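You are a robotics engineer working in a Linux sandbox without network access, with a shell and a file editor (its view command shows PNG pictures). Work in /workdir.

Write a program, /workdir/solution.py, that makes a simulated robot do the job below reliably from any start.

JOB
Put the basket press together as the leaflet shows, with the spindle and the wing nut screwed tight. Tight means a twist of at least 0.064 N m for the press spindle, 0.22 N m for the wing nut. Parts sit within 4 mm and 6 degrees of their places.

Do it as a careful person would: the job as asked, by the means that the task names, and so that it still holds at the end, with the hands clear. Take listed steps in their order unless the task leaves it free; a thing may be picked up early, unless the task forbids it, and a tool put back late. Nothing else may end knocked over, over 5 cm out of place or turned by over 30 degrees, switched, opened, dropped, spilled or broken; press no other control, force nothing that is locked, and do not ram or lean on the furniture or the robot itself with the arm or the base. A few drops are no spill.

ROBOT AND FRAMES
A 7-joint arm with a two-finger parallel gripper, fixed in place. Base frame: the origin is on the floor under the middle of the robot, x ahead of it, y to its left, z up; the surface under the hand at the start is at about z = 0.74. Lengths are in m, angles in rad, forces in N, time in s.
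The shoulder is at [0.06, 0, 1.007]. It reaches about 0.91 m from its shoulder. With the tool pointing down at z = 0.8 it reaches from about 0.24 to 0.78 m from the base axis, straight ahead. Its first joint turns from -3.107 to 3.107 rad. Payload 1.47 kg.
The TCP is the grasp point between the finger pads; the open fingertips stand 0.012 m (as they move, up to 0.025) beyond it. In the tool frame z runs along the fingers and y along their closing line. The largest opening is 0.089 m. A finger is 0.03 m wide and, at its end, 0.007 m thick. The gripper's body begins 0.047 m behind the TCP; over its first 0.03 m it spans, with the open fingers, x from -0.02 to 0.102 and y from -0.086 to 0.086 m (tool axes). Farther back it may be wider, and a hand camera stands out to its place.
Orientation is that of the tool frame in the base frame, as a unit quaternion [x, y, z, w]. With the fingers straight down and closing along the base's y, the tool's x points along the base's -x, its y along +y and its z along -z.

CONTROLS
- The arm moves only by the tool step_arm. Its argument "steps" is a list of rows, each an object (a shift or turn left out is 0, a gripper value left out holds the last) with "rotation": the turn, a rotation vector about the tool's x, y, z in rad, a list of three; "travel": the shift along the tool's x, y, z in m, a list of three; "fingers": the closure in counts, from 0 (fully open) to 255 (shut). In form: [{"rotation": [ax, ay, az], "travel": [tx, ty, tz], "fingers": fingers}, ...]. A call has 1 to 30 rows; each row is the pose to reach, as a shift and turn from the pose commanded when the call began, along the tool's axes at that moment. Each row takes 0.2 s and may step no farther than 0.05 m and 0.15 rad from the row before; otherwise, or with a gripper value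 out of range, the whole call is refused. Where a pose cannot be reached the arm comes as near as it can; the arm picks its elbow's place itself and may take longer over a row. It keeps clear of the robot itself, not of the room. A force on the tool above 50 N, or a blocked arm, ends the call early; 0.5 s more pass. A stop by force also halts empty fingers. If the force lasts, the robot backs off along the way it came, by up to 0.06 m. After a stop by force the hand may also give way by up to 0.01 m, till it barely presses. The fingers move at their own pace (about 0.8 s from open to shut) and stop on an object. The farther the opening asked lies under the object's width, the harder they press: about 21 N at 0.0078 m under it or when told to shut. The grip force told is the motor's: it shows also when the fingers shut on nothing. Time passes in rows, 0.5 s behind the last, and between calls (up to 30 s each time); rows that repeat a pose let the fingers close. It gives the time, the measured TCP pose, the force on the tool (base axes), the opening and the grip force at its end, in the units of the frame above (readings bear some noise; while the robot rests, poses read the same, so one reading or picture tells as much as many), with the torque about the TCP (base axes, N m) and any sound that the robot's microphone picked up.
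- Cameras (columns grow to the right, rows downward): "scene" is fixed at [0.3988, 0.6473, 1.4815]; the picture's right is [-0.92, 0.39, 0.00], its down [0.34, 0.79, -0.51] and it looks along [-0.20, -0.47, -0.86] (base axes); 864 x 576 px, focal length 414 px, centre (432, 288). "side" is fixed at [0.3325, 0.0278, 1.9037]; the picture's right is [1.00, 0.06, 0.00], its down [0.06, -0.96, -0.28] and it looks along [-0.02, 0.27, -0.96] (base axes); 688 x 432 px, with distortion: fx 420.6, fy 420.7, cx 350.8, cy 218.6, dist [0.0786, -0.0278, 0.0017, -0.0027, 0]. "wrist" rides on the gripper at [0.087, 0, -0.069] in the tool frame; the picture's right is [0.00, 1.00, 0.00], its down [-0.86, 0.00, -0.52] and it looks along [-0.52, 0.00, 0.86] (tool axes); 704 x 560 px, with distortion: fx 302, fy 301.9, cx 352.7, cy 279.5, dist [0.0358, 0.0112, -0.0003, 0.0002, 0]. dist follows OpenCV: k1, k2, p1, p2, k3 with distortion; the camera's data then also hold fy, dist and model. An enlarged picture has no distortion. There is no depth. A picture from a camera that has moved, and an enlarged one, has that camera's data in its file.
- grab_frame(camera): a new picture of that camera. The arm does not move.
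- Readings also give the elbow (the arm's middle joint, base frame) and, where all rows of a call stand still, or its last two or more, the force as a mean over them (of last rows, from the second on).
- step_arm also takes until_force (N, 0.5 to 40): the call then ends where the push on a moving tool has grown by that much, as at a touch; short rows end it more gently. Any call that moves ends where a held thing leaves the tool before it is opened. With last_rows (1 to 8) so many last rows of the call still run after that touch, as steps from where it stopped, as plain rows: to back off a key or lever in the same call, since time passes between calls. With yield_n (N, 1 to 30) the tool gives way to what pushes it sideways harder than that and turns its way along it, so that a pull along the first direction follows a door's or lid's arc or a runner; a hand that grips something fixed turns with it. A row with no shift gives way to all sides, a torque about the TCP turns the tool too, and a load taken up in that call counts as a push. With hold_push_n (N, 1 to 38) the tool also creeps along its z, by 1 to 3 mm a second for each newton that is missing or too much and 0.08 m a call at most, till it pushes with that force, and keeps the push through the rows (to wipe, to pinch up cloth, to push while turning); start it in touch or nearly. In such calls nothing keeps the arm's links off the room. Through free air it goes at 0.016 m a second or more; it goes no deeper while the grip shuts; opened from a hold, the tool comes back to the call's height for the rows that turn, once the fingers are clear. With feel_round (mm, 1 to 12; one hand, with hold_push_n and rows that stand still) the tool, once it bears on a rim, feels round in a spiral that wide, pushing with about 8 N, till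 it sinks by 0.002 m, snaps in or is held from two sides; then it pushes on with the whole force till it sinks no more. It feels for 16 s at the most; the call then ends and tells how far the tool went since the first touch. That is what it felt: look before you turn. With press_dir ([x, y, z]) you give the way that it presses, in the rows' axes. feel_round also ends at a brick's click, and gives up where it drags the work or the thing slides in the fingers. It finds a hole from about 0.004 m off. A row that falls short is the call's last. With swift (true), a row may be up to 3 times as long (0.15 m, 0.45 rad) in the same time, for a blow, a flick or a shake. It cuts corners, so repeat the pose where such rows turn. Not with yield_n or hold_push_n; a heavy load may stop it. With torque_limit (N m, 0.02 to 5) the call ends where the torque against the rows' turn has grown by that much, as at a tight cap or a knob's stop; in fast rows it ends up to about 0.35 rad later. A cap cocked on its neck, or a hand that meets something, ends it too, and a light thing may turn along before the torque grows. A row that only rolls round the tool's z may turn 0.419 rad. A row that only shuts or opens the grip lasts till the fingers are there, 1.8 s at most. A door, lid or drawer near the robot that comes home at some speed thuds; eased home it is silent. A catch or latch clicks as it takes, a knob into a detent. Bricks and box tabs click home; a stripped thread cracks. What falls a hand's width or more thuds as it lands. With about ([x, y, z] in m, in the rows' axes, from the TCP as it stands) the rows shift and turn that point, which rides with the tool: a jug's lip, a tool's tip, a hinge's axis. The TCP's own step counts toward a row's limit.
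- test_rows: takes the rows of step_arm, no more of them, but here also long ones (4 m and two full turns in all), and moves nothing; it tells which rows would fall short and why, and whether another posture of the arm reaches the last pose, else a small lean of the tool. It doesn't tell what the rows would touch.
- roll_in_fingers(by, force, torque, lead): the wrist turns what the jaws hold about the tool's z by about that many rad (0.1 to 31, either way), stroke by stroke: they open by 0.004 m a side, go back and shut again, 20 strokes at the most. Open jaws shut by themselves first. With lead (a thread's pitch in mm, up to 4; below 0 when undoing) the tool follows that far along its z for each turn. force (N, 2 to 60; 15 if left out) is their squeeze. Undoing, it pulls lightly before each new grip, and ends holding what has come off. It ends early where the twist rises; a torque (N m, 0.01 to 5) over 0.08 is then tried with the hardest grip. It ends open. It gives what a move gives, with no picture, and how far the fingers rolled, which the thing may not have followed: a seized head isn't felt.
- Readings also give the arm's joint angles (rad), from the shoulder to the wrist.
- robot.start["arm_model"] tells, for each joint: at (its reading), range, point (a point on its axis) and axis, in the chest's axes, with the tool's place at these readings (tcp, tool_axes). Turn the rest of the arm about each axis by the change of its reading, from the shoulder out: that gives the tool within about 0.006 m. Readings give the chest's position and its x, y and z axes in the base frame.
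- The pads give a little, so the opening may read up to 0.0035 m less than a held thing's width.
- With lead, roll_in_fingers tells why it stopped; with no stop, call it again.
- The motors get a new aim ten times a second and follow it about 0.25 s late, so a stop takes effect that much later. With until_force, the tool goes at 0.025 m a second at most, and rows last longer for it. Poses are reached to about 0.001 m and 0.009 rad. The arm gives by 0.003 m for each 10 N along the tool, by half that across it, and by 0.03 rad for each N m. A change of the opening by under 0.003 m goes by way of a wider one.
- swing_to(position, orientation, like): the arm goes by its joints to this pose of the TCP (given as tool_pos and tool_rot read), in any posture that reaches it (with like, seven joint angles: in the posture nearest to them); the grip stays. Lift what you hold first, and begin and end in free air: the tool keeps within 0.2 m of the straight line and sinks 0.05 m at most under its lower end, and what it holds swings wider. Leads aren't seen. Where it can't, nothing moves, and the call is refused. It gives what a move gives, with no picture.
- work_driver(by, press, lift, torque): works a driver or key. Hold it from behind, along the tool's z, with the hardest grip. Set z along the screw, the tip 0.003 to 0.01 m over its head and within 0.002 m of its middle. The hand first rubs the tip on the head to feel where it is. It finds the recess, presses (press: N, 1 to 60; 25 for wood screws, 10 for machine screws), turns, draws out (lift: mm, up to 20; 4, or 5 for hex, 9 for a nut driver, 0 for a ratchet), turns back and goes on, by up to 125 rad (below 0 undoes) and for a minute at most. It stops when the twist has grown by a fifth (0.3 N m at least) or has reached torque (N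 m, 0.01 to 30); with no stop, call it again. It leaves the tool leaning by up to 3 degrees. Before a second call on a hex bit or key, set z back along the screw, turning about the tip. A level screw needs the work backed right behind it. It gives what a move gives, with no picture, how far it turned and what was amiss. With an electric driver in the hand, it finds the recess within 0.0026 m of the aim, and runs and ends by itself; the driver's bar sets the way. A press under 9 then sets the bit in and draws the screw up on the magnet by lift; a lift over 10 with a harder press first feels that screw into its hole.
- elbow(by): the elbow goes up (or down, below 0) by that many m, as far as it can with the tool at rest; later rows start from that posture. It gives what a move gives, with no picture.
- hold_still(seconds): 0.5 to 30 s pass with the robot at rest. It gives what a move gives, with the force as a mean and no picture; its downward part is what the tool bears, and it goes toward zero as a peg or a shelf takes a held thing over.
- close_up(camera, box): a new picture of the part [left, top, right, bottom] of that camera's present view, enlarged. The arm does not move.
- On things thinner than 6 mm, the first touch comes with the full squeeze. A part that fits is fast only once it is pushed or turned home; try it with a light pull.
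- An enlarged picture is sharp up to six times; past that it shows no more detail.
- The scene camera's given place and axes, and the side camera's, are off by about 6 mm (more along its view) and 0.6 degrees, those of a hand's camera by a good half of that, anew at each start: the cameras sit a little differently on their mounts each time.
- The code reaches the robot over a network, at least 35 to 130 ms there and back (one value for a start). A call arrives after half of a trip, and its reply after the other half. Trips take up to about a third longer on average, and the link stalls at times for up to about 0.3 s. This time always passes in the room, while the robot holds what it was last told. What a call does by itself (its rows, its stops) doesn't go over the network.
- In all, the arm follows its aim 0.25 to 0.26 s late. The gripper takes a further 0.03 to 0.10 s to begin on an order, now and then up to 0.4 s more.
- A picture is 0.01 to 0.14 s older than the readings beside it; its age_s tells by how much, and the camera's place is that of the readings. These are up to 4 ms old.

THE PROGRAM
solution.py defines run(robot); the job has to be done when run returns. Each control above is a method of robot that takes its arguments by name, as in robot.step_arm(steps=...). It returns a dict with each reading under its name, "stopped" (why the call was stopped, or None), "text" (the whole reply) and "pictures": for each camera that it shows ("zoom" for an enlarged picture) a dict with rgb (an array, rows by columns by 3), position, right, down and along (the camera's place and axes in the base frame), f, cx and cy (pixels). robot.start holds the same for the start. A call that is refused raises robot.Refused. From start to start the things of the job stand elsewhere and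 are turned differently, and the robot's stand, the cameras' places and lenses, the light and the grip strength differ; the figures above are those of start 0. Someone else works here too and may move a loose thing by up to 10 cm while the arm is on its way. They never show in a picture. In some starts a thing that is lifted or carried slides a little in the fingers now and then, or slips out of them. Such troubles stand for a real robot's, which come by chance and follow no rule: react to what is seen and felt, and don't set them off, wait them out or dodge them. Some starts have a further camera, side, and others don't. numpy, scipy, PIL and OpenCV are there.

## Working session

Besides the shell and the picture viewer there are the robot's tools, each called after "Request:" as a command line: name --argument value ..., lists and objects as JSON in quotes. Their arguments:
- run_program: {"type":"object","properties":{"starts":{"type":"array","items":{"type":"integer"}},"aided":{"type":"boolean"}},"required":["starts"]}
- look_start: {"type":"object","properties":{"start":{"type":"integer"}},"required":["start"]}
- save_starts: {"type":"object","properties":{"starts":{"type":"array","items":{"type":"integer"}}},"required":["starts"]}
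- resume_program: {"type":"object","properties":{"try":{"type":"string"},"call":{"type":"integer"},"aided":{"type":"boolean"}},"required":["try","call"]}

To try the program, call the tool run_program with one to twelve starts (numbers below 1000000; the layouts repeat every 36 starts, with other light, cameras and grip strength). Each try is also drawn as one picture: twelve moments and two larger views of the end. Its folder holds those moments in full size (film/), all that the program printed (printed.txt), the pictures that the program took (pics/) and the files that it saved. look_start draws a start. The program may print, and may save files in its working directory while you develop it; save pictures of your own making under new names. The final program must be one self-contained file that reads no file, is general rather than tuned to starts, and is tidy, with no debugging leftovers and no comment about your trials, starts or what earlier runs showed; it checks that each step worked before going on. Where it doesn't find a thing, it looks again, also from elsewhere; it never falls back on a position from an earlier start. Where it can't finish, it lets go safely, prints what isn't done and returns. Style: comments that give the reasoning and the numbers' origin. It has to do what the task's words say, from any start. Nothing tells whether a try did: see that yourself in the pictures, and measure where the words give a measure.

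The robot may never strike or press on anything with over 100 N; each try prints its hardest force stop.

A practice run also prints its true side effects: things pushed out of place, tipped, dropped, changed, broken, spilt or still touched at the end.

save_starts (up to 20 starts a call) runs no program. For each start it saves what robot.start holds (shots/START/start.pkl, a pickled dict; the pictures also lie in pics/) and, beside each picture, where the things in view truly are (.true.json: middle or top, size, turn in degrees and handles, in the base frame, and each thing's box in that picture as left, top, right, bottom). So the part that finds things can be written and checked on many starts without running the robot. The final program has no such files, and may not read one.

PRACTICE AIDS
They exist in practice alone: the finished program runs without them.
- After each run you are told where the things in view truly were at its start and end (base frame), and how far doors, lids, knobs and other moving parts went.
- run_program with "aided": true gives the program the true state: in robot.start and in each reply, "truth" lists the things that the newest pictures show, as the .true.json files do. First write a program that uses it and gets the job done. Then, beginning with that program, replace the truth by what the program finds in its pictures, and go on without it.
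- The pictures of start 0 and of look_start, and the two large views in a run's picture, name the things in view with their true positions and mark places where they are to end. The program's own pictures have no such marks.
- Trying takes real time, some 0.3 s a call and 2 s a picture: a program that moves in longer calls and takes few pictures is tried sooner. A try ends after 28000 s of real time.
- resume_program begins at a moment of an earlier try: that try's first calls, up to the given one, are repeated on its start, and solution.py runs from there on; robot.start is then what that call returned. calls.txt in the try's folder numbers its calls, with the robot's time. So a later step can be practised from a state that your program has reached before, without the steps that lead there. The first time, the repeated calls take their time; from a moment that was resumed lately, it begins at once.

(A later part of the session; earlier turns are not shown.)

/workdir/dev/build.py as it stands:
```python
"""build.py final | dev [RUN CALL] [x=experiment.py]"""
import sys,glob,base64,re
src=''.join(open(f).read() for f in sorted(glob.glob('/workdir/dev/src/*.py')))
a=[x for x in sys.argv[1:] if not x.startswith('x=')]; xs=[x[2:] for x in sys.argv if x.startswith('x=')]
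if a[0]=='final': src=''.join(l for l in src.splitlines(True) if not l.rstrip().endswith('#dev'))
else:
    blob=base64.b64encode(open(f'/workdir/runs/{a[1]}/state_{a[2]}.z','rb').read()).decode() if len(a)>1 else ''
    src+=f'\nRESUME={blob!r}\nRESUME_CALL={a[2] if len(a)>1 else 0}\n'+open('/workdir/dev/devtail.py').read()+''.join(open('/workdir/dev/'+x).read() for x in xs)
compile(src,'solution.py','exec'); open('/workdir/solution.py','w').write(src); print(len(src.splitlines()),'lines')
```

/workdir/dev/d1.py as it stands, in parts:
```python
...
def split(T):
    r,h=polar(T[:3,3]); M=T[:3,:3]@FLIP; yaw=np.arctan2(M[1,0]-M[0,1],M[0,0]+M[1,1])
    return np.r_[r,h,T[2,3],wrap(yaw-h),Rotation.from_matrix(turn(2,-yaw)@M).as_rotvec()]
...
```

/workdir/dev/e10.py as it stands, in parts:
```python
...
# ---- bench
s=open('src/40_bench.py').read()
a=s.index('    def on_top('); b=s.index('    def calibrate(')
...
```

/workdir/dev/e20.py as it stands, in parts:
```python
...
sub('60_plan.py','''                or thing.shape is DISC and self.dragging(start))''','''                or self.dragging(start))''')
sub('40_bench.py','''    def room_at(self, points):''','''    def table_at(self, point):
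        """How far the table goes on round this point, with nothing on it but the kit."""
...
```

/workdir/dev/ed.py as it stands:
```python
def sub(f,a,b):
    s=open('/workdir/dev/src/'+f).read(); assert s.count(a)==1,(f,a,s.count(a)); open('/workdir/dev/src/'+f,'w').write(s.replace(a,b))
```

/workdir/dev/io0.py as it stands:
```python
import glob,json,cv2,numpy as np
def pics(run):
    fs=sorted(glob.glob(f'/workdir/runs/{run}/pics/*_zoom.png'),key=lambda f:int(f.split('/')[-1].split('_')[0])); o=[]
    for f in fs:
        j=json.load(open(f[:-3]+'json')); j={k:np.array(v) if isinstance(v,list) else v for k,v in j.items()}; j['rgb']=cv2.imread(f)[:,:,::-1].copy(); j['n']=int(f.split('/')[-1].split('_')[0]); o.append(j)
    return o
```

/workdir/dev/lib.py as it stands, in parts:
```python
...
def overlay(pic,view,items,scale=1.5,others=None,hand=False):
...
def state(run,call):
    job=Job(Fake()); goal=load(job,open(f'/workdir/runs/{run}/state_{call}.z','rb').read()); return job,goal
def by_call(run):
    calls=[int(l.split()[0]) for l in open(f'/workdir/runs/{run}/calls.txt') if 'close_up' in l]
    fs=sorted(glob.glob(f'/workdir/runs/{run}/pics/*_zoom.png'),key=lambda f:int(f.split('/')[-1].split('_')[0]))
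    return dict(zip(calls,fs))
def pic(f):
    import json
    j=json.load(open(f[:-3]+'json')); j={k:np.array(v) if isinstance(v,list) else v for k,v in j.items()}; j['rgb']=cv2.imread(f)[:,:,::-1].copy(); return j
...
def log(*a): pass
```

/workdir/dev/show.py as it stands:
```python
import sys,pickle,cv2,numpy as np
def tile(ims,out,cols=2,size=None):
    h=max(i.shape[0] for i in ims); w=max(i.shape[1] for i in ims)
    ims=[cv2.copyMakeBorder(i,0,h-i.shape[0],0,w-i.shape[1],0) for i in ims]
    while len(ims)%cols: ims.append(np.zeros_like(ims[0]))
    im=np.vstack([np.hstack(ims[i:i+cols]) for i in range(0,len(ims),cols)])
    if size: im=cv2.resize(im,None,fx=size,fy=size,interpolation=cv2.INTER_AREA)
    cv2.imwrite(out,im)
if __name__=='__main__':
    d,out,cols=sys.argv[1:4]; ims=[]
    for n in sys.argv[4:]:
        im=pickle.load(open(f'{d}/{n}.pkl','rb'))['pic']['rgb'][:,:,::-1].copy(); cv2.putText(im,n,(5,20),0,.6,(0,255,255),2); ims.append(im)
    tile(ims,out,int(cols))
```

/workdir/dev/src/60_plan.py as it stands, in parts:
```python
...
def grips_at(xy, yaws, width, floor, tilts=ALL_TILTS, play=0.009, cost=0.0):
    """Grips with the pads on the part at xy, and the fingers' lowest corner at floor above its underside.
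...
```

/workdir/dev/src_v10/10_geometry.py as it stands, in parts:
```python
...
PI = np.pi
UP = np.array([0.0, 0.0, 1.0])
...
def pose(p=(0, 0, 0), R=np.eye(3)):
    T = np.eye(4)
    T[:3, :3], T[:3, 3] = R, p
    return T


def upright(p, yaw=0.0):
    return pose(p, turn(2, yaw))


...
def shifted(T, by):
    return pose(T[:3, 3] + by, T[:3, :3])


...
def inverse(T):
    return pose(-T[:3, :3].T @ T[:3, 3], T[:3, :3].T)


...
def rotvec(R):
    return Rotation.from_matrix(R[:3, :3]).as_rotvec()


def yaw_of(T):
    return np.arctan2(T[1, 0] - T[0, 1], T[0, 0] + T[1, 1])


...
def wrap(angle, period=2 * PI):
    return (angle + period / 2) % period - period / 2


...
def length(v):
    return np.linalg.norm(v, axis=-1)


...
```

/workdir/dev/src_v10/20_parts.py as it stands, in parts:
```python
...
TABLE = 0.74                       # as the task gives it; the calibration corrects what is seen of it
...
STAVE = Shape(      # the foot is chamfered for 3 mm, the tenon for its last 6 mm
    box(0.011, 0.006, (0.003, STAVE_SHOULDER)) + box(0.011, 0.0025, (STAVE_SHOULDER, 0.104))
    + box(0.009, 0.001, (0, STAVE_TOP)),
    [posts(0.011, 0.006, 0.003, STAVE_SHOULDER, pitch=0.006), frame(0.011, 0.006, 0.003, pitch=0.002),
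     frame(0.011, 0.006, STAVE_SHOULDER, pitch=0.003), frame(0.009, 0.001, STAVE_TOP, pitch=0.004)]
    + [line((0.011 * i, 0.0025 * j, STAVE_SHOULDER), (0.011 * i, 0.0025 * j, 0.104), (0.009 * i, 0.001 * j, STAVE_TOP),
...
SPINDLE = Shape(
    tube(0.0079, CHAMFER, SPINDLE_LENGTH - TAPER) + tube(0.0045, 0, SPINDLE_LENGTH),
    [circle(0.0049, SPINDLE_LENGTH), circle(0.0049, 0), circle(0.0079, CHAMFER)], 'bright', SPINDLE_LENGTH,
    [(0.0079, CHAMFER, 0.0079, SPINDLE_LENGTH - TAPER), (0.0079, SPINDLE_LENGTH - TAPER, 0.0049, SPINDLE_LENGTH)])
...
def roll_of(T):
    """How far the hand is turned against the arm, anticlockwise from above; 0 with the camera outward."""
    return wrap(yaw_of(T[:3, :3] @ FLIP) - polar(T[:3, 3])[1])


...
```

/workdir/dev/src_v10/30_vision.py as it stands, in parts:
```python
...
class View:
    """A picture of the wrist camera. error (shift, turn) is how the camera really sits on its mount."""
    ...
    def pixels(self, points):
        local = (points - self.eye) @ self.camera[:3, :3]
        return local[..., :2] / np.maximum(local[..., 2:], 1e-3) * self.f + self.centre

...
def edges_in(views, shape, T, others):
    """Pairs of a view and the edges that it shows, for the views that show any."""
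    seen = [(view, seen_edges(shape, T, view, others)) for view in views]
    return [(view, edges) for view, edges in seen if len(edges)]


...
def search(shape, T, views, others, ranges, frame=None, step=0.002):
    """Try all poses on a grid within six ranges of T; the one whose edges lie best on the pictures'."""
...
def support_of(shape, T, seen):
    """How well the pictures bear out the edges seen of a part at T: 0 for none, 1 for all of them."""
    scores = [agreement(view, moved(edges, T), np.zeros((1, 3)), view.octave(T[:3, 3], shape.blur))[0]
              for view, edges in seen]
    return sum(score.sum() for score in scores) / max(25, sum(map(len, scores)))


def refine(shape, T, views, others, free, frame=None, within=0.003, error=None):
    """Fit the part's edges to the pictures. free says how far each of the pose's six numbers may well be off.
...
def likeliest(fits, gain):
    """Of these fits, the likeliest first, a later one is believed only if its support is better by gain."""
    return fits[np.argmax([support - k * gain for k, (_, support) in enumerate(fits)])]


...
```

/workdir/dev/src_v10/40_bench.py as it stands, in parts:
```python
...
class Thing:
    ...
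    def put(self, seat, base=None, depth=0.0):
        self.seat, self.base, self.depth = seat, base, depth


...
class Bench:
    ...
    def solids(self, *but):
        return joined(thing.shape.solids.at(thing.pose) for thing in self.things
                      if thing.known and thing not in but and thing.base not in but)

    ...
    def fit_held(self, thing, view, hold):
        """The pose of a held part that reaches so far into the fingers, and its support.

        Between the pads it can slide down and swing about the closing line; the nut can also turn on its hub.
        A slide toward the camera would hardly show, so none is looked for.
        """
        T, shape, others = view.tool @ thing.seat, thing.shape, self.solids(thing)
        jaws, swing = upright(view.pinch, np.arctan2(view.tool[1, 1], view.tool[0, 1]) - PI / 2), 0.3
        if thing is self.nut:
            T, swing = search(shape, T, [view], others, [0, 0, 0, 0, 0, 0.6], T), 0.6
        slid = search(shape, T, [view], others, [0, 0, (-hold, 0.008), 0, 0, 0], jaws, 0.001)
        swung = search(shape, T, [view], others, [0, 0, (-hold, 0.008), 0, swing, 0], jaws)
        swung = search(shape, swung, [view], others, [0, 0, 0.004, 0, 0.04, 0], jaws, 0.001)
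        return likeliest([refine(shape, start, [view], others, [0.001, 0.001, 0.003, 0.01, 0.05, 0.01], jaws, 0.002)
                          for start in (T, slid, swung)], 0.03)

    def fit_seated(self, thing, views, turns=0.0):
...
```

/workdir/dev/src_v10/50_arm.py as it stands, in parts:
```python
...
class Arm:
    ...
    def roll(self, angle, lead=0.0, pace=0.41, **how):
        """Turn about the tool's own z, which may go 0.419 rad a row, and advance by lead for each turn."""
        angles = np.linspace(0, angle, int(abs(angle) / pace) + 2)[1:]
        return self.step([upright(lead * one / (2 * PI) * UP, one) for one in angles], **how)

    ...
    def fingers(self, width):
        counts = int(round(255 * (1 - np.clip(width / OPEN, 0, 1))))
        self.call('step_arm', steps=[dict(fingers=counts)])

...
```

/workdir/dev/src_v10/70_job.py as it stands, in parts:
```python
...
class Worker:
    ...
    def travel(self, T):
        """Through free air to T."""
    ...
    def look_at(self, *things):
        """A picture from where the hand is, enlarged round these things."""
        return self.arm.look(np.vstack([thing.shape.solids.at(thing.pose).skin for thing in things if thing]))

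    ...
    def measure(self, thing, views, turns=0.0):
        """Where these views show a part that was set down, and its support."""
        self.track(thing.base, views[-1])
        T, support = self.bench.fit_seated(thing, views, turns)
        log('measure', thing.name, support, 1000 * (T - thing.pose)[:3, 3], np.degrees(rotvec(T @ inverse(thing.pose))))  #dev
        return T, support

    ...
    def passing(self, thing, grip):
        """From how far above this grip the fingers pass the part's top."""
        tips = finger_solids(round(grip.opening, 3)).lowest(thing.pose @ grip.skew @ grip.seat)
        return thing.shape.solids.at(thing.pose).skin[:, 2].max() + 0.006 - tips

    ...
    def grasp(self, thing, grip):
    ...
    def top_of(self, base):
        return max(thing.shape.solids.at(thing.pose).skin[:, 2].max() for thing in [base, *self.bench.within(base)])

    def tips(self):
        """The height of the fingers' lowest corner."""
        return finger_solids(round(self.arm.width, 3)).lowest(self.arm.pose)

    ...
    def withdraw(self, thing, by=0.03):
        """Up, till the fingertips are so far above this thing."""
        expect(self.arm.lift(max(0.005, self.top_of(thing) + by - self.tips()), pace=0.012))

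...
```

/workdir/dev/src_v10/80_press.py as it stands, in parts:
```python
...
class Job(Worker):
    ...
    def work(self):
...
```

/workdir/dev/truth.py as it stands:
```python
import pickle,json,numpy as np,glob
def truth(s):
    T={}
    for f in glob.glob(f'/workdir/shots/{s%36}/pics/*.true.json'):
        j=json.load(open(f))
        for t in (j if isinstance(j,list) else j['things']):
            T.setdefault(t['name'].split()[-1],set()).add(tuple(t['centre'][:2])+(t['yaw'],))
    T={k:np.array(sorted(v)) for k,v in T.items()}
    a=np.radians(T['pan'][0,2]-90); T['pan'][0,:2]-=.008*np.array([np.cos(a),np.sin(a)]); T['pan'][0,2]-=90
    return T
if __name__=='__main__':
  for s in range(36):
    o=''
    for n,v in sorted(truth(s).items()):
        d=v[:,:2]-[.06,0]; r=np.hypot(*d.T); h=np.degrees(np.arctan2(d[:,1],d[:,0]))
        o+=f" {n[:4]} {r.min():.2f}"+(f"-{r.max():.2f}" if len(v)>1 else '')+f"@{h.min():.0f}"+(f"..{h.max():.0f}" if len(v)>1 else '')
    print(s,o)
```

View /workdir/dev/a.jpg

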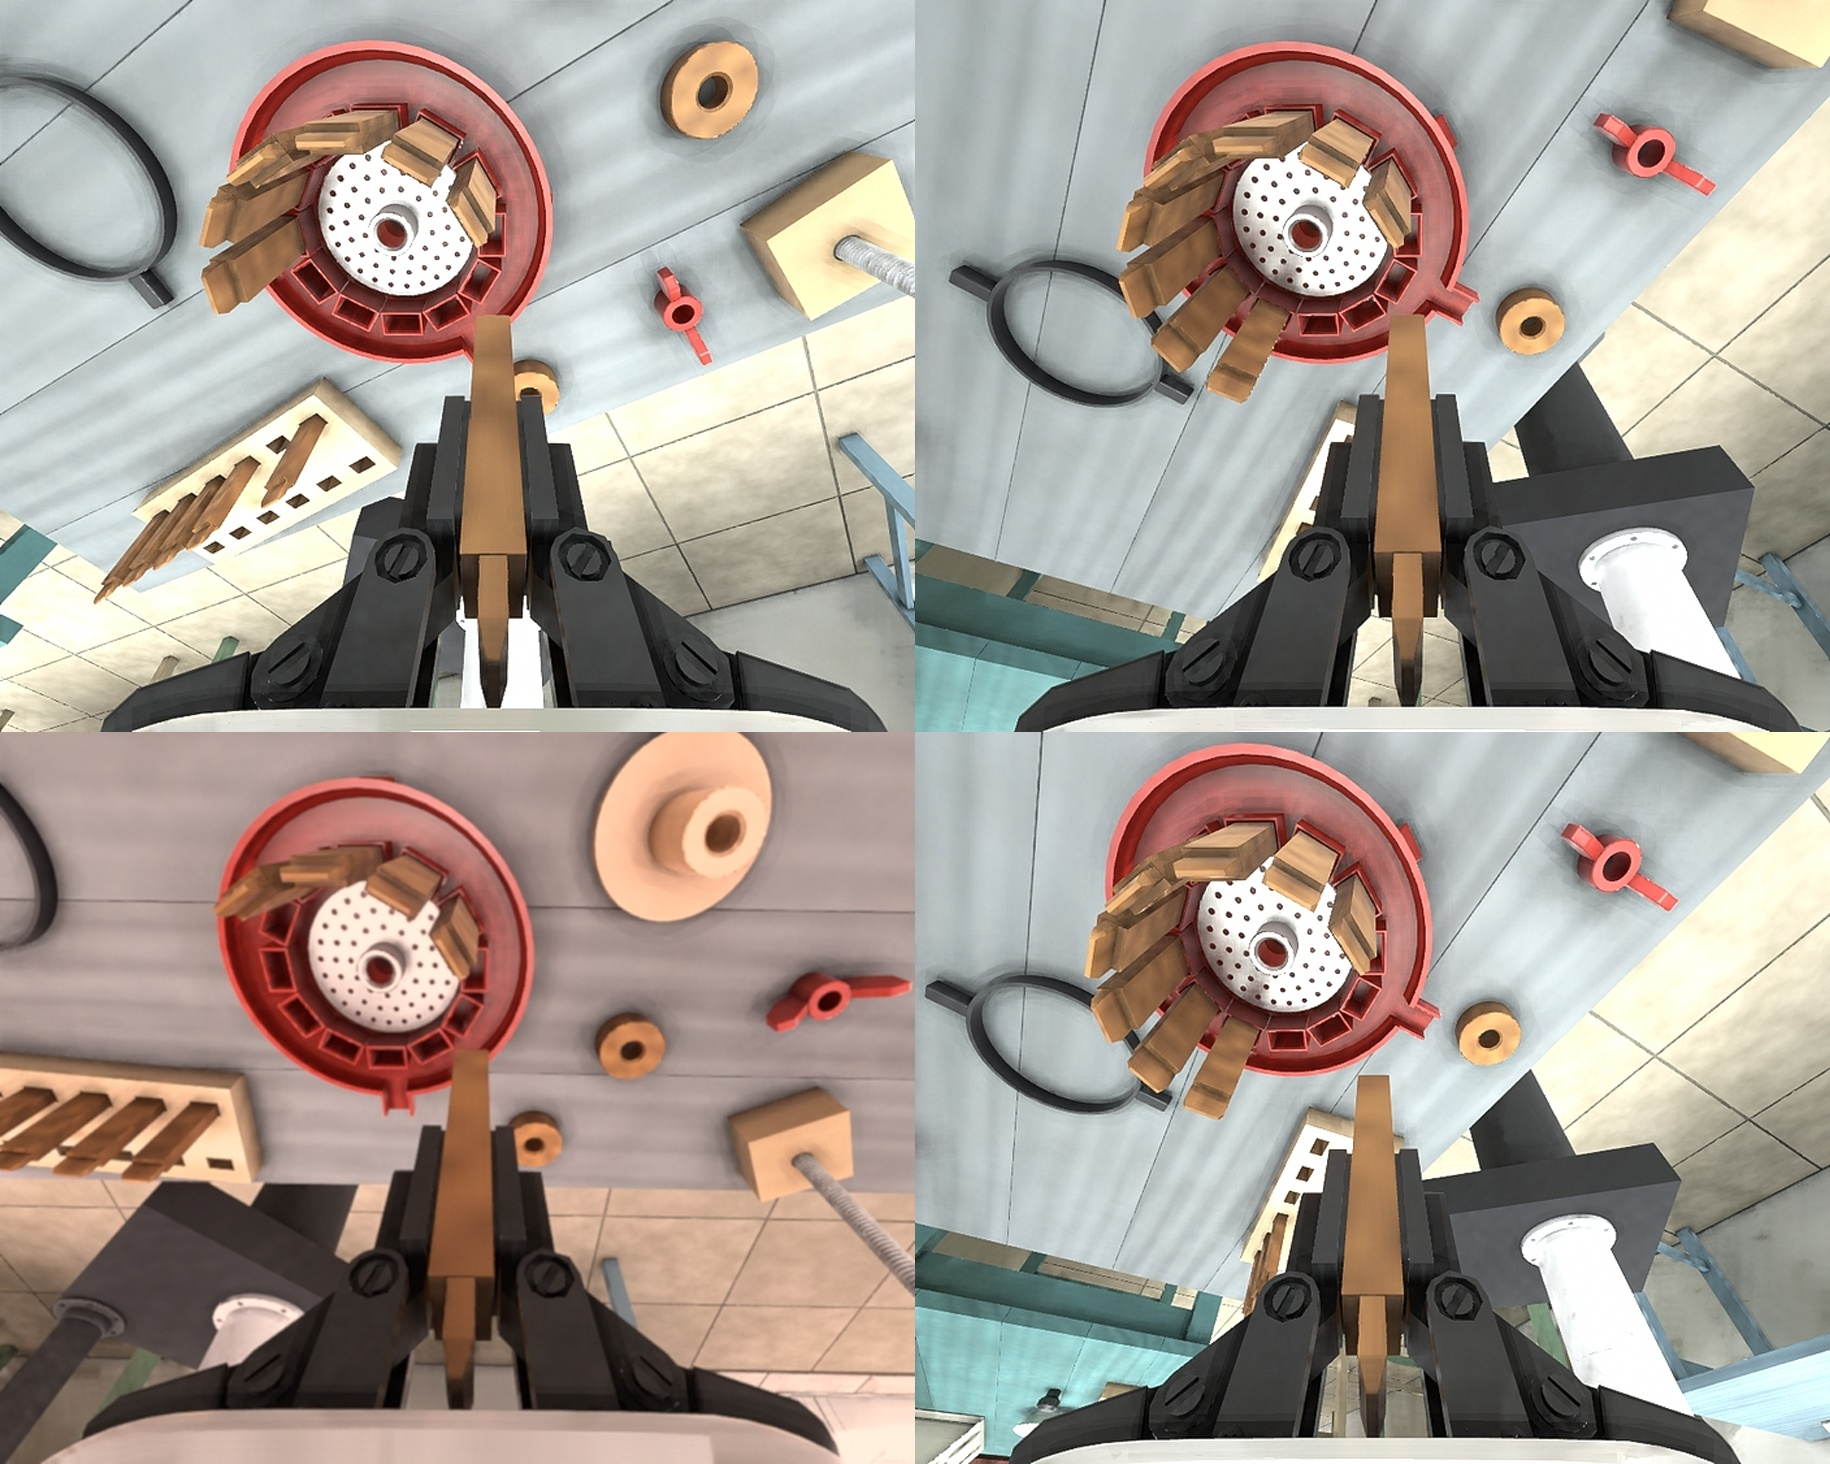

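```bash
cd /workdir/dev; cat > t70.py <<'E'
from lib import *
ims=[]
for run,st,call,w in [('050_start570',162,162,.012),('050_start570',162,167,.012),('050_start570',172-3,167,.012)][:2]:
    m=by_call(run); p=pic(m[call]); 
    job,_=state(run,st)
    v=View(p,w,job.arm.error); t=job.held; job.arm.told=v.tool; job.arm.bias=np.zeros(3); job.arm.width=w
    print(t.seat, job.grip)
    T0=v.tool@t.seat
    T,s=job.bench.fit_held(t,v,job.top_of(t)-job.tips()); print(s, 1000*(inverse(v.tool)@T@inverse(t.seat))[:3,3])
    print(support_of(t.shape,T0,edges_in([v],t.shape,T0,job.bench.solids(t))))
    for TT in (T0,T):
        im=overlay(p,v,[(t.shape,TT)],2.2,job.bench.solids(t)); ims.append(im[450:1230,650:1050])
tile(ims,'a.jpg',4,1)
E
python3 t70.py
```

```text
[[-1.    -0.001  0.004  0.004]
 [-0.001  1.    -0.008 -0.   ]
 [-0.004 -0.008 -1.     0.073]
 [ 0.     0.     0.     1.   ]] Grip(seat=array([[-1.   ,  0.   ,  0.   ,  0.004],
       [ 0.   ,  1.   ,  0.   ,  0.   ],
       [ 0.   ,  0.   , -1.   ,  0.073],
       [ 0.   ,  0.   ,  0.   ,  1.   ]]), width=0.012, opening=0.03, skew=array([[1., 0., 0., 0.],
       [0., 1., 0., 0.],
       [0., 0., 1., 0.],
       [0., 0., 0., 1.]]), cost=0)
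0.4430668403086593 [3.351 0.98  9.192]
0.23431503583788485
[[-1.    -0.001  0.004  0.004]
 [-0.001  1.    -0.008 -0.   ]
 [-0.004 -0.008 -1.     0.073]
 [ 0.     0.     0.     1.   ]] Grip(seat=array([[-1.   ,  0.   ,  0.   ,  0.004],
       [ 0.   ,  1.   ,  0.   ,  0.   ],
       [ 0.   ,  0.   , -1.   ,  0.073],
       [ 0.   ,  0.   ,  0.   ,  1.   ]]), width=0.012, opening=0.03, skew=array([[1., 0., 0., 0.],
       [0., 1., 0., 0.],
       [0., 0., 1., 0.],
       [0., 0., 0., 1.]]), cost=0)
0.3839731035021406 [ 0.137  0.28  -0.799]
0.23908680428198753
```

View /workdir/dev/a.jpg

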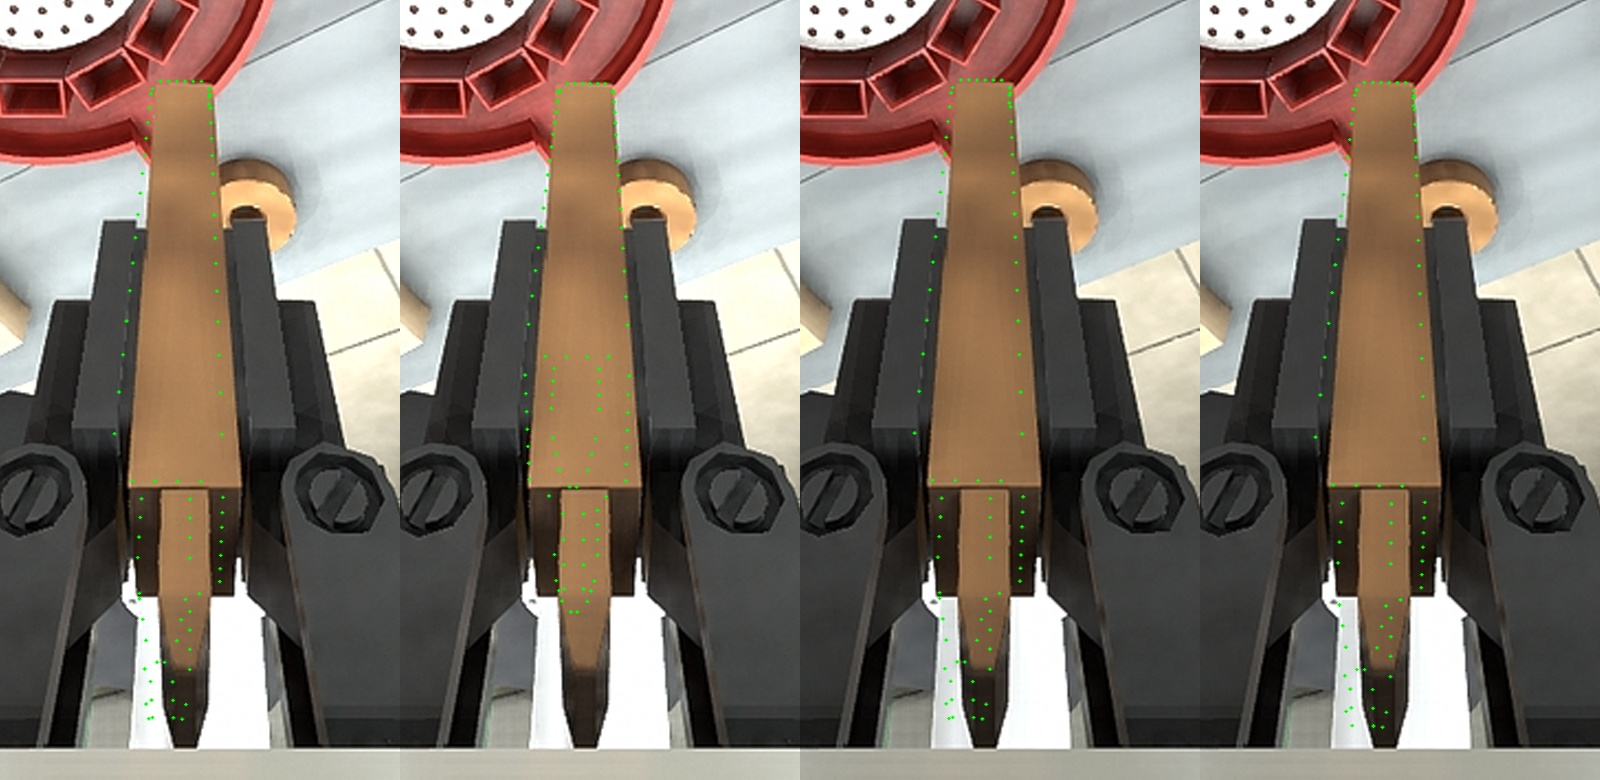

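```bash
cd /workdir/dev; nproc; cat > t71.py <<'E'
from lib import *
import re,sys,os
from multiprocessing import Pool
def cases():
    out=[]
    for d in sorted(glob.glob('/workdir/runs/0[45]*')):
        run=os.path.basename(d)
        if not os.path.exists(d+'/log.txt'): continue
        states=sorted(int(f.split('_')[-1][:-2]) for f in glob.glob(d+'/state_*.z'))
        seq=[]
        for l in open(d+'/log.txt'):
            m=re.match(r'\[(\d+) \d+\] (.*)',l)
            if not m: continue
            c,rest=int(m[1]),m[2]
            if rest.startswith('take '): seq=[]
            m=re.match(r'in hand ([a-z ]+) ([-\d.]+) \[(.*?)\] \[(.*?)\] ([\d.]+)',rest)
            if m and seq is not None:
                seq.append((c,m[1],float(m[2]),np.array(m[3].split(),float)/1000,np.radians(np.array(m[4].split(),float)),float(m[5])/1000))
            if seq and (rest.startswith('lowered') or rest.startswith('MISHAP')):
                st=[s for s in states if s>=seq[-1][0]][0]
                out.append((run,st,seq,rest.startswith('MISHAP'))); seq=None
    return out
def one(a):
    run,st,seq,mis=a
    job,_=state(run,st); t=job.held
    if t is None: return None
    seat=t.seat
    for c,name,s,p,r,w in (seq[:-1] if mis else seq)[::-1]:
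        seat=inverse(pose(p,Rotation.from_rotvec(r).as_matrix()))@seat
    c,name,s,p,r,w=seq[0]
    t.seat=seat
    v=View(pic(by_call(run)[c]),w,job.arm.error); job.arm.told=v.tool; job.arm.bias=np.zeros(3); job.arm.width=w
    t0=time.time()
    T,s2=job.bench.fit_held(t,v,job.top_of(t)-job.tips())
    d=inverse(v.tool)@T@inverse(seat)
    return run,c,name,s,s2,1000*p,1000*d[:3,3],np.degrees(r),np.degrees(rotvec(d)),1000*length((d@seat)[:3,3]-(pose(p,Rotation.from_rotvec(r).as_matrix())@seat)[:3,3]),time.time()-t0
if __name__=='__main__':
    cv2.setNumThreads(1)
    cs=cases(); print(len(cs))
    with Pool(int(os.environ.get('N',4))) as p: res=[r for r in p.map(one,cs,8) if r]
    pickle.dump(res,open(sys.argv[1],'wb'))
    np.set_printoptions(precision=1)
    for name in sorted({r[2] for r in res}):
        rs=[r for r in res if r[2]==name]
        print(name,len(rs),'old',np.percentile([r[3] for r in rs],[0,2,10,50]).round(2).tolist(),'new',np.percentile([r[4] for r in rs],[0,2,10,50]).round(2).tolist(),'foot moved',np.percentile([r[9] for r in rs],[50,90,99]).round(2).tolist(),'t',np.mean([r[10] for r in rs]).round(2))
    for r in res:
        if r[9]>1.5 or abs(r[3]-r[4])>0.08 or r[4]<0.55: print(*r[:4],round(r[4],2),*r[5:9],round(r[9],1))
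E
time OMP_NUM_THREADS=1 OPENBLAS_NUM_THREADS=1 python3 t71.py h0.pkl
```

```text
2
542
block 35 old [0.61, 0.61, 0.65, 0.7] new [0.61, 0.61, 0.65, 0.7] foot moved [0.01, 0.03, 0.03] t 0.25
drain disc 32 old [0.75, 0.76, 0.78, 0.86] new [0.75, 0.76, 0.77, 0.85] foot moved [0.01, 0.02, 0.46] t 0.25
follower 24 old [0.68, 0.69, 0.71, 0.75] new [0.68, 0.69, 0.72, 0.75] foot moved [0.01, 0.36, 1.11] t 0.34
hoop 22 old [0.86, 0.86, 0.86, 0.89] new [0.86, 0.86, 0.86, 0.89] foot moved [0.01, 0.03, 1.06] t 0.29
spindle 18 old [0.52, 0.53, 0.57, 0.67] new [0.52, 0.54, 0.57, 0.67] foot moved [0.02, 0.04, 0.06] t 0.31
stave 382 old [0.41, 0.68, 0.78, 0.84] new [0.41, 0.68, 0.78, 0.84] foot moved [0.01, 0.03, 0.53] t 0.24
washer 16 old [0.69, 0.7, 0.75, 0.79] new [0.69, 0.7, 0.75, 0.79] foot moved [0.01, 0.02, 0.02] t 0.22
wing nut 13 old [0.68, 0.69, 0.74, 0.82] new [0.68, 0.7, 0.75, 0.82] foot moved [0.01, 0.02, 0.03] t 0.3
040_start215 129 stave 0.83 0.71 [-0.   0.9  0.3] [0.2 0.4 0.2] [ 0.3 -0.   0.1] [-0.1 -0.1  0.1] 0.2
041_start217 284 stave 0.41 0.41 [ 1.9 -0.7 13.9] [ 1.9 -0.7 13.8] [ 0.2 -6.6 -0. ] [ 0.2 -6.6 -0. ] 0.1
041_start217 327 stave 0.42 0.42 [ 0.  -0.1 -0.3] [ 0.1 -0.  -0.5] [ 0.4  0.1 -0. ] [ 0.4  0.1 -0. ] 0.2
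050_start570 162 stave 0.44 0.44 [3.3 1.  9.2] [3.4 1.  9.2] [-0.1 -7.7  0.2] [-0.1 -7.7  0.1] 0.1
050_start570 331 spindle 0.52 0.52 [-0.   0.5  0.2] [-0.1  0.5  0.2] [-0.2 -0.1 -0. ] [-0.2 -0.1 -0. ] 0.0
real	0m43.042s
user	1m10.136s
sys	0m11.042s
```

```bash
cd /workdir/dev; cat ed.py; python3 - <<'E'
from ed import sub
sub('40_bench.py' if False else 'src/40_bench.py','''        slid = search(shape, T, [view], others, [0, 0, (-hold, 0.008), 0, 0, 0], jaws, 0.001)
''','''        # So near the camera, a millimetre along the closing line is many pixels.
        T = search(shape, T, [view], others, [0, 0.002, 0, 0.02, 0, 0], jaws, 0.0005)
        slid = search(shape, T, [view], others, [0, 0, (-hold, 0.008), 0, 0, 0], jaws, 0.001)
''')
E
time OMP_NUM_THREADS=1 OPENBLAS_NUM_THREADS=1 N=2 python3 t71.py h1.pkl
```

```text
def sub(f,a,b):
    s=open('/workdir/dev/src/'+f).read(); assert s.count(a)==1,(f,a,s.count(a)); open('/workdir/dev/src/'+f,'w').write(s.replace(a,b))
542
block 35 old [0.61, 0.61, 0.65, 0.7] new [0.61, 0.61, 0.65, 0.7] foot moved [0.01, 0.03, 0.03] t 0.11
drain disc 32 old [0.75, 0.76, 0.78, 0.86] new [0.75, 0.76, 0.77, 0.85] foot moved [0.01, 0.02, 0.46] t 0.12
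follower 24 old [0.68, 0.69, 0.71, 0.75] new [0.68, 0.69, 0.72, 0.75] foot moved [0.01, 0.36, 1.11] t 0.16
hoop 22 old [0.86, 0.86, 0.86, 0.89] new [0.86, 0.86, 0.86, 0.89] foot moved [0.01, 0.03, 1.06] t 0.15
spindle 18 old [0.52, 0.53, 0.57, 0.67] new [0.52, 0.54, 0.57, 0.67] foot moved [0.02, 0.04, 0.06] t 0.14
stave 382 old [0.41, 0.68, 0.78, 0.84] new [0.41, 0.68, 0.78, 0.84] foot moved [0.01, 0.03, 0.53] t 0.11
washer 16 old [0.69, 0.7, 0.75, 0.79] new [0.69, 0.7, 0.75, 0.79] foot moved [0.01, 0.02, 0.02] t 0.11
wing nut 13 old [0.68, 0.69, 0.74, 0.82] new [0.68, 0.7, 0.75, 0.82] foot moved [0.01, 0.02, 0.03] t 0.15
040_start215 129 stave 0.83 0.71 [-0.   0.9  0.3] [0.2 0.4 0.2] [ 0.3 -0.   0.1] [-0.1 -0.1  0.1] 0.2
041_start217 284 stave 0.41 0.41 [ 1.9 -0.7 13.9] [ 1.9 -0.7 13.8] [ 0.2 -6.6 -0. ] [ 0.2 -6.6 -0. ] 0.1
041_start217 327 stave 0.42 0.42 [ 0.  -0.1 -0.3] [ 0.1 -0.  -0.5] [ 0.4  0.1 -0. ] [ 0.4  0.1 -0. ] 0.2
050_start570 162 stave 0.44 0.44 [3.3 1.  9.2] [3.4 1.  9.2] [-0.1 -7.7  0.2] [-0.1 -7.7  0.1] 0.1
050_start570 331 spindle 0.52 0.52 [-0.   0.5  0.2] [-0.1  0.5  0.2] [-0.2 -0.1 -0. ] [-0.2 -0.1 -0. ] 0.0Traceback (most recent call last):
  File "<stdin>", line 2, in <module>
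  File "/workdir/dev/ed.py", line 2, in sub
    s=open('/workdir/dev/src/'+f).read(); assert s.count(a)==1,(f,a,s.count(a)); open('/workdir/dev/src/'+f,'w').write(s.replace(a,b))
      ~~~~^^^^^^^^^^^^^^^^^^^^^^^
FileNotFoundError: [Errno 2] No such file or directory: '/workdir/dev/src/src/40_bench.py'

real	0m39.665s
user	1m8.291s
sys	0m7.503s
```

```bash
cd /workdir/dev; python3 - <<'E'
from ed import sub
sub('40_bench.py','''        slid = search(shape, T, [view], others, [0, 0, (-hold, 0.008), 0, 0, 0], jaws, 0.001)
''','''        # So near the camera, a millimetre along the closing line is many pixels.
        T = search(shape, T, [view], others, [0, 0.002, 0, 0.02, 0, 0], jaws, 0.0005)
        slid = search(shape, T, [view], others, [0, 0, (-hold, 0.008), 0, 0, 0], jaws, 0.001)
''')
E
sed -i 's/or r\[4\]<0.55:/or r[4]<(0.68 if r[2]=="stave" else 0.55):/' t71.py
time OMP_NUM_THREADS=1 OPENBLAS_NUM_THREADS=1 N=2 python3 t71.py h1.pkl
```

```text
542
block 35 old [0.61, 0.61, 0.65, 0.7] new [0.6, 0.61, 0.66, 0.7] foot moved [0.09, 0.21, 0.66] t 0.13
drain disc 32 old [0.75, 0.76, 0.78, 0.86] new [0.75, 0.76, 0.77, 0.85] foot moved [0.03, 0.1, 0.8] t 0.14
follower 24 old [0.68, 0.69, 0.71, 0.75] new [0.68, 0.69, 0.72, 0.75] foot moved [0.02, 0.36, 1.1] t 0.14
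hoop 22 old [0.86, 0.86, 0.86, 0.89] new [0.82, 0.83, 0.87, 0.89] foot moved [0.58, 0.97, 2.08] t 0.16
spindle 18 old [0.52, 0.53, 0.57, 0.67] new [0.56, 0.57, 0.59, 0.67] foot moved [0.03, 0.1, 0.37] t 0.13
stave 382 old [0.41, 0.68, 0.78, 0.84] new [0.54, 0.73, 0.78, 0.84] foot moved [0.05, 0.11, 11.4] t 0.1
washer 16 old [0.69, 0.7, 0.75, 0.79] new [0.69, 0.7, 0.74, 0.8] foot moved [0.13, 0.18, 0.2] t 0.13
wing nut 13 old [0.68, 0.69, 0.74, 0.82] new [0.73, 0.73, 0.74, 0.82] foot moved [0.04, 0.55, 1.11] t 0.15
041_start217 284 stave 0.41 0.82 [ 1.9 -0.7 13.9] [ 0.1 -1.4 -0.9] [ 0.2 -6.6 -0. ] [-1.1  1.  -0.1] 16.3
041_start217 327 stave 0.42 0.83 [ 0.  -0.1 -0.3] [ 0.2 -1.3 -0.1] [ 0.4  0.1 -0. ] [-0.8 -0.1 -0.1] 0.4
050_start229 189 stave 0.84 0.54 [-0.  -0.2 38.3] [-0.1 -0.6 17.5] [-0.1  0.2  0.1] [-1.1 -0.7 -0.2] 20.8
050_start231 281 hoop 0.91 0.82 [ 2.8 -0.2 -0.2] [ 1.8  1.1 -0.1] [ 0. -6. -0.] [-0.8 -4.5 -0.4] 2.3
050_start547 126 stave 0.57 0.85 [ 3.2  0.7 10.8] [ 0.1  1.2 -0.7] [-0.3 -7.9  0. ] [ 0.5 -0.   0.1] 13.2
050_start547 184 stave 0.55 0.85 [-0.   0.2 -0.5] [ 0.   1.  -0.5] [-0.4  0.   0.1] [0.5 0.  0.1] 0.3
050_start570 162 stave 0.44 0.88 [3.3 1.  9.2] [-0.4  1.7 -0.3] [-0.1 -7.7  0.2] [ 0.7 -0.  -0.1] 11.2
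050_start570 203 stave 0.55 0.87 [ 3.5  1.  10.5] [-0.2  1.3 -0.1] [ 0.  -8.3  0.1] [ 0.4 -0.1 -0. ] 12.4
050_start570 258 stave 0.66 0.86 [-0.2  0.8 -0.1] [ 0.1  1.3 -0.3] [-0.2  0.1  0. ] [ 0.4  0.  -0. ] 0.3
050_start570 331 spindle 0.52 0.6 [-0.   0.5  0.2] [-0.1  1.4  0. ] [-0.2 -0.1 -0. ] [ 0.3 -0.   0. ] 0.4
050_start597 227 stave 0.69 0.82 [-0.2 -0.5  0.1] [-0.1 -1.   0. ] [ 0.1 -0.1 -0. ] [-0.3 -0.1  0. ] 0.1
050_start601 215 stave 0.57 0.82 [-0.3  0.3  0.3] [-0.   1.1 -0. ] [-0.2  0.3  0. ] [0.6 0.1 0. ] 0.4
real	0m38.362s
user	1m7.565s
sys	0m7.130s
```

```bash
cd /workdir/dev; python3 - <<'E'
from ed import sub
sub('40_bench.py','''        # So near the camera, a millimetre along the closing line is many pixels.
        T = search(shape, T, [view], others, [0, 0.002, 0, 0.02, 0, 0], jaws, 0.0005)
''','')
sub('40_bench.py','''        return likeliest([refine(shape, start, [view], others, [0.001, 0.001, 0.003, 0.01, 0.05, 0.01], jaws, 0.002)
                          for start in (T, slid, swung)], 0.03)
''','''        starts = T, slid, swung
        if shape.standing in (STAVE, SPINDLE):         # these come so near the camera that a millimetre aside is many pixels
            starts = [search(shape, start, [view], others, [0, 0.002, 0, 0.02, 0, 0], jaws, 0.0005) for start in starts]
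        return likeliest([refine(shape, start, [view], others, [0.001, 0.001, 0.003, 0.01, 0.05, 0.01], jaws, 0.002)
                          for start in starts], 0.03)
''')
E
time OMP_NUM_THREADS=1 OPENBLAS_NUM_THREADS=1 N=2 python3 t71.py h1.pkl
```

```text
542
block 35 old [0.61, 0.61, 0.65, 0.7] new [0.61, 0.61, 0.65, 0.7] foot moved [0.01, 0.03, 0.03] t 0.12
drain disc 32 old [0.75, 0.76, 0.78, 0.86] new [0.75, 0.76, 0.77, 0.85] foot moved [0.01, 0.02, 0.46] t 0.15
follower 24 old [0.68, 0.69, 0.71, 0.75] new [0.68, 0.69, 0.72, 0.75] foot moved [0.01, 0.36, 1.11] t 0.17
hoop 22 old [0.86, 0.86, 0.86, 0.89] new [0.86, 0.86, 0.86, 0.89] foot moved [0.01, 0.03, 1.06] t 0.15
spindle 18 old [0.52, 0.53, 0.57, 0.67] new [0.56, 0.57, 0.59, 0.67] foot moved [0.02, 0.1, 0.37] t 0.18
stave 382 old [0.41, 0.68, 0.78, 0.84] new [0.7, 0.73, 0.78, 0.84] foot moved [0.05, 0.11, 2.66] t 0.14
washer 16 old [0.69, 0.7, 0.75, 0.79] new [0.69, 0.7, 0.75, 0.79] foot moved [0.01, 0.02, 0.02] t 0.12
wing nut 13 old [0.68, 0.69, 0.74, 0.82] new [0.68, 0.7, 0.75, 0.82] foot moved [0.01, 0.02, 0.03] t 0.16
041_start217 284 stave 0.41 0.82 [ 1.9 -0.7 13.9] [ 0.1 -1.4 -0.9] [ 0.2 -6.6 -0. ] [-1.1  1.  -0.1] 16.3
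041_start217 327 stave 0.42 0.83 [ 0.  -0.1 -0.3] [ 0.2 -1.3 -0.1] [ 0.4  0.1 -0. ] [-0.8 -0.1 -0.1] 0.4
050_start547 126 stave 0.57 0.85 [ 3.2  0.7 10.8] [ 0.1  1.2 -0.7] [-0.3 -7.9  0. ] [ 0.5 -0.   0.1] 13.2
050_start547 184 stave 0.55 0.85 [-0.   0.2 -0.5] [ 0.   1.  -0.5] [-0.4  0.   0.1] [0.5 0.  0.1] 0.3
050_start570 162 stave 0.44 0.88 [3.3 1.  9.2] [-0.4  1.7 -0.3] [-0.1 -7.7  0.2] [ 0.7 -0.  -0.1] 11.2
050_start570 203 stave 0.55 0.87 [ 3.5  1.  10.5] [-0.2  1.3 -0.1] [ 0.  -8.3  0.1] [ 0.4 -0.1 -0. ] 12.4
050_start570 258 stave 0.66 0.86 [-0.2  0.8 -0.1] [ 0.1  1.3 -0.3] [-0.2  0.1  0. ] [ 0.4  0.  -0. ] 0.3
050_start570 331 spindle 0.52 0.6 [-0.   0.5  0.2] [-0.1  1.4  0. ] [-0.2 -0.1 -0. ] [ 0.3 -0.   0. ] 0.4
050_start597 227 stave 0.69 0.82 [-0.2 -0.5  0.1] [-0.1 -1.   0. ] [ 0.1 -0.1 -0. ] [-0.3 -0.1  0. ] 0.1
050_start601 215 stave 0.57 0.82 [-0.3  0.3  0.3] [-0.   1.1 -0. ] [-0.2  0.3  0. ] [0.6 0.1 0. ] 0.4
real	0m46.836s
user	1m15.986s
sys	0m8.961s
```

```bash
cd /workdir/dev; cp -r src src_v11; cat > x12.py <<'E'

def experiment(job, goal):
    job.work()
    arm, pan, nut = job.arm, job.bench.pan, job.bench.nut
    grips = grips_at((0, 0), [0, PI], 0.030, 0.005, [0.0], play=0.01)
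    def locate():
        grip = min(grips, key=lambda grip: abs(wrap(roll_of(nut.pose @ grip.seat) - 0.5)))
        T = shifted(nut.pose @ grip.seat, (job.passing(nut, grip) + 0.004) * UP)
        arm.fingers(grip.opening); job.travel(T)
        T, support = job.measure(nut, [job.look_at(nut, pan)], turns=0.7)
        nut.put(upright((T[2, 3] - TABLE) * UP, yaw_of(T) - yaw_of(pan.pose)), pan)
        return grip, np.degrees(yaw_of(nut.seat)), np.degrees(yaw_of(pan.pose))
    grip, y0, p0 = locate()
    for target in (0.12, 0.18, 0.22, 0.26, 0.30):
        job.grasp(nut, grip); ms = []
        for _ in range(22):
            arm.roll(0.04, 0, pace=0.04); ms.append(arm.reply['moment'][2])
            if np.mean(ms[-2:]) > target and len(ms) > 1: break
        arm.fingers(grip.opening); job.withdraw(nut, 0.01)
        grip, y, p = locate()
        print(f'target {target} twists {ms} nut turned on {wrap(y0 - y, 180):.1f} pan {p - p0:.1f}')
    job.withdraw(nut, 0.06)
E
python3 build.py dev x=x12.py
```

```text
2340 lines
```

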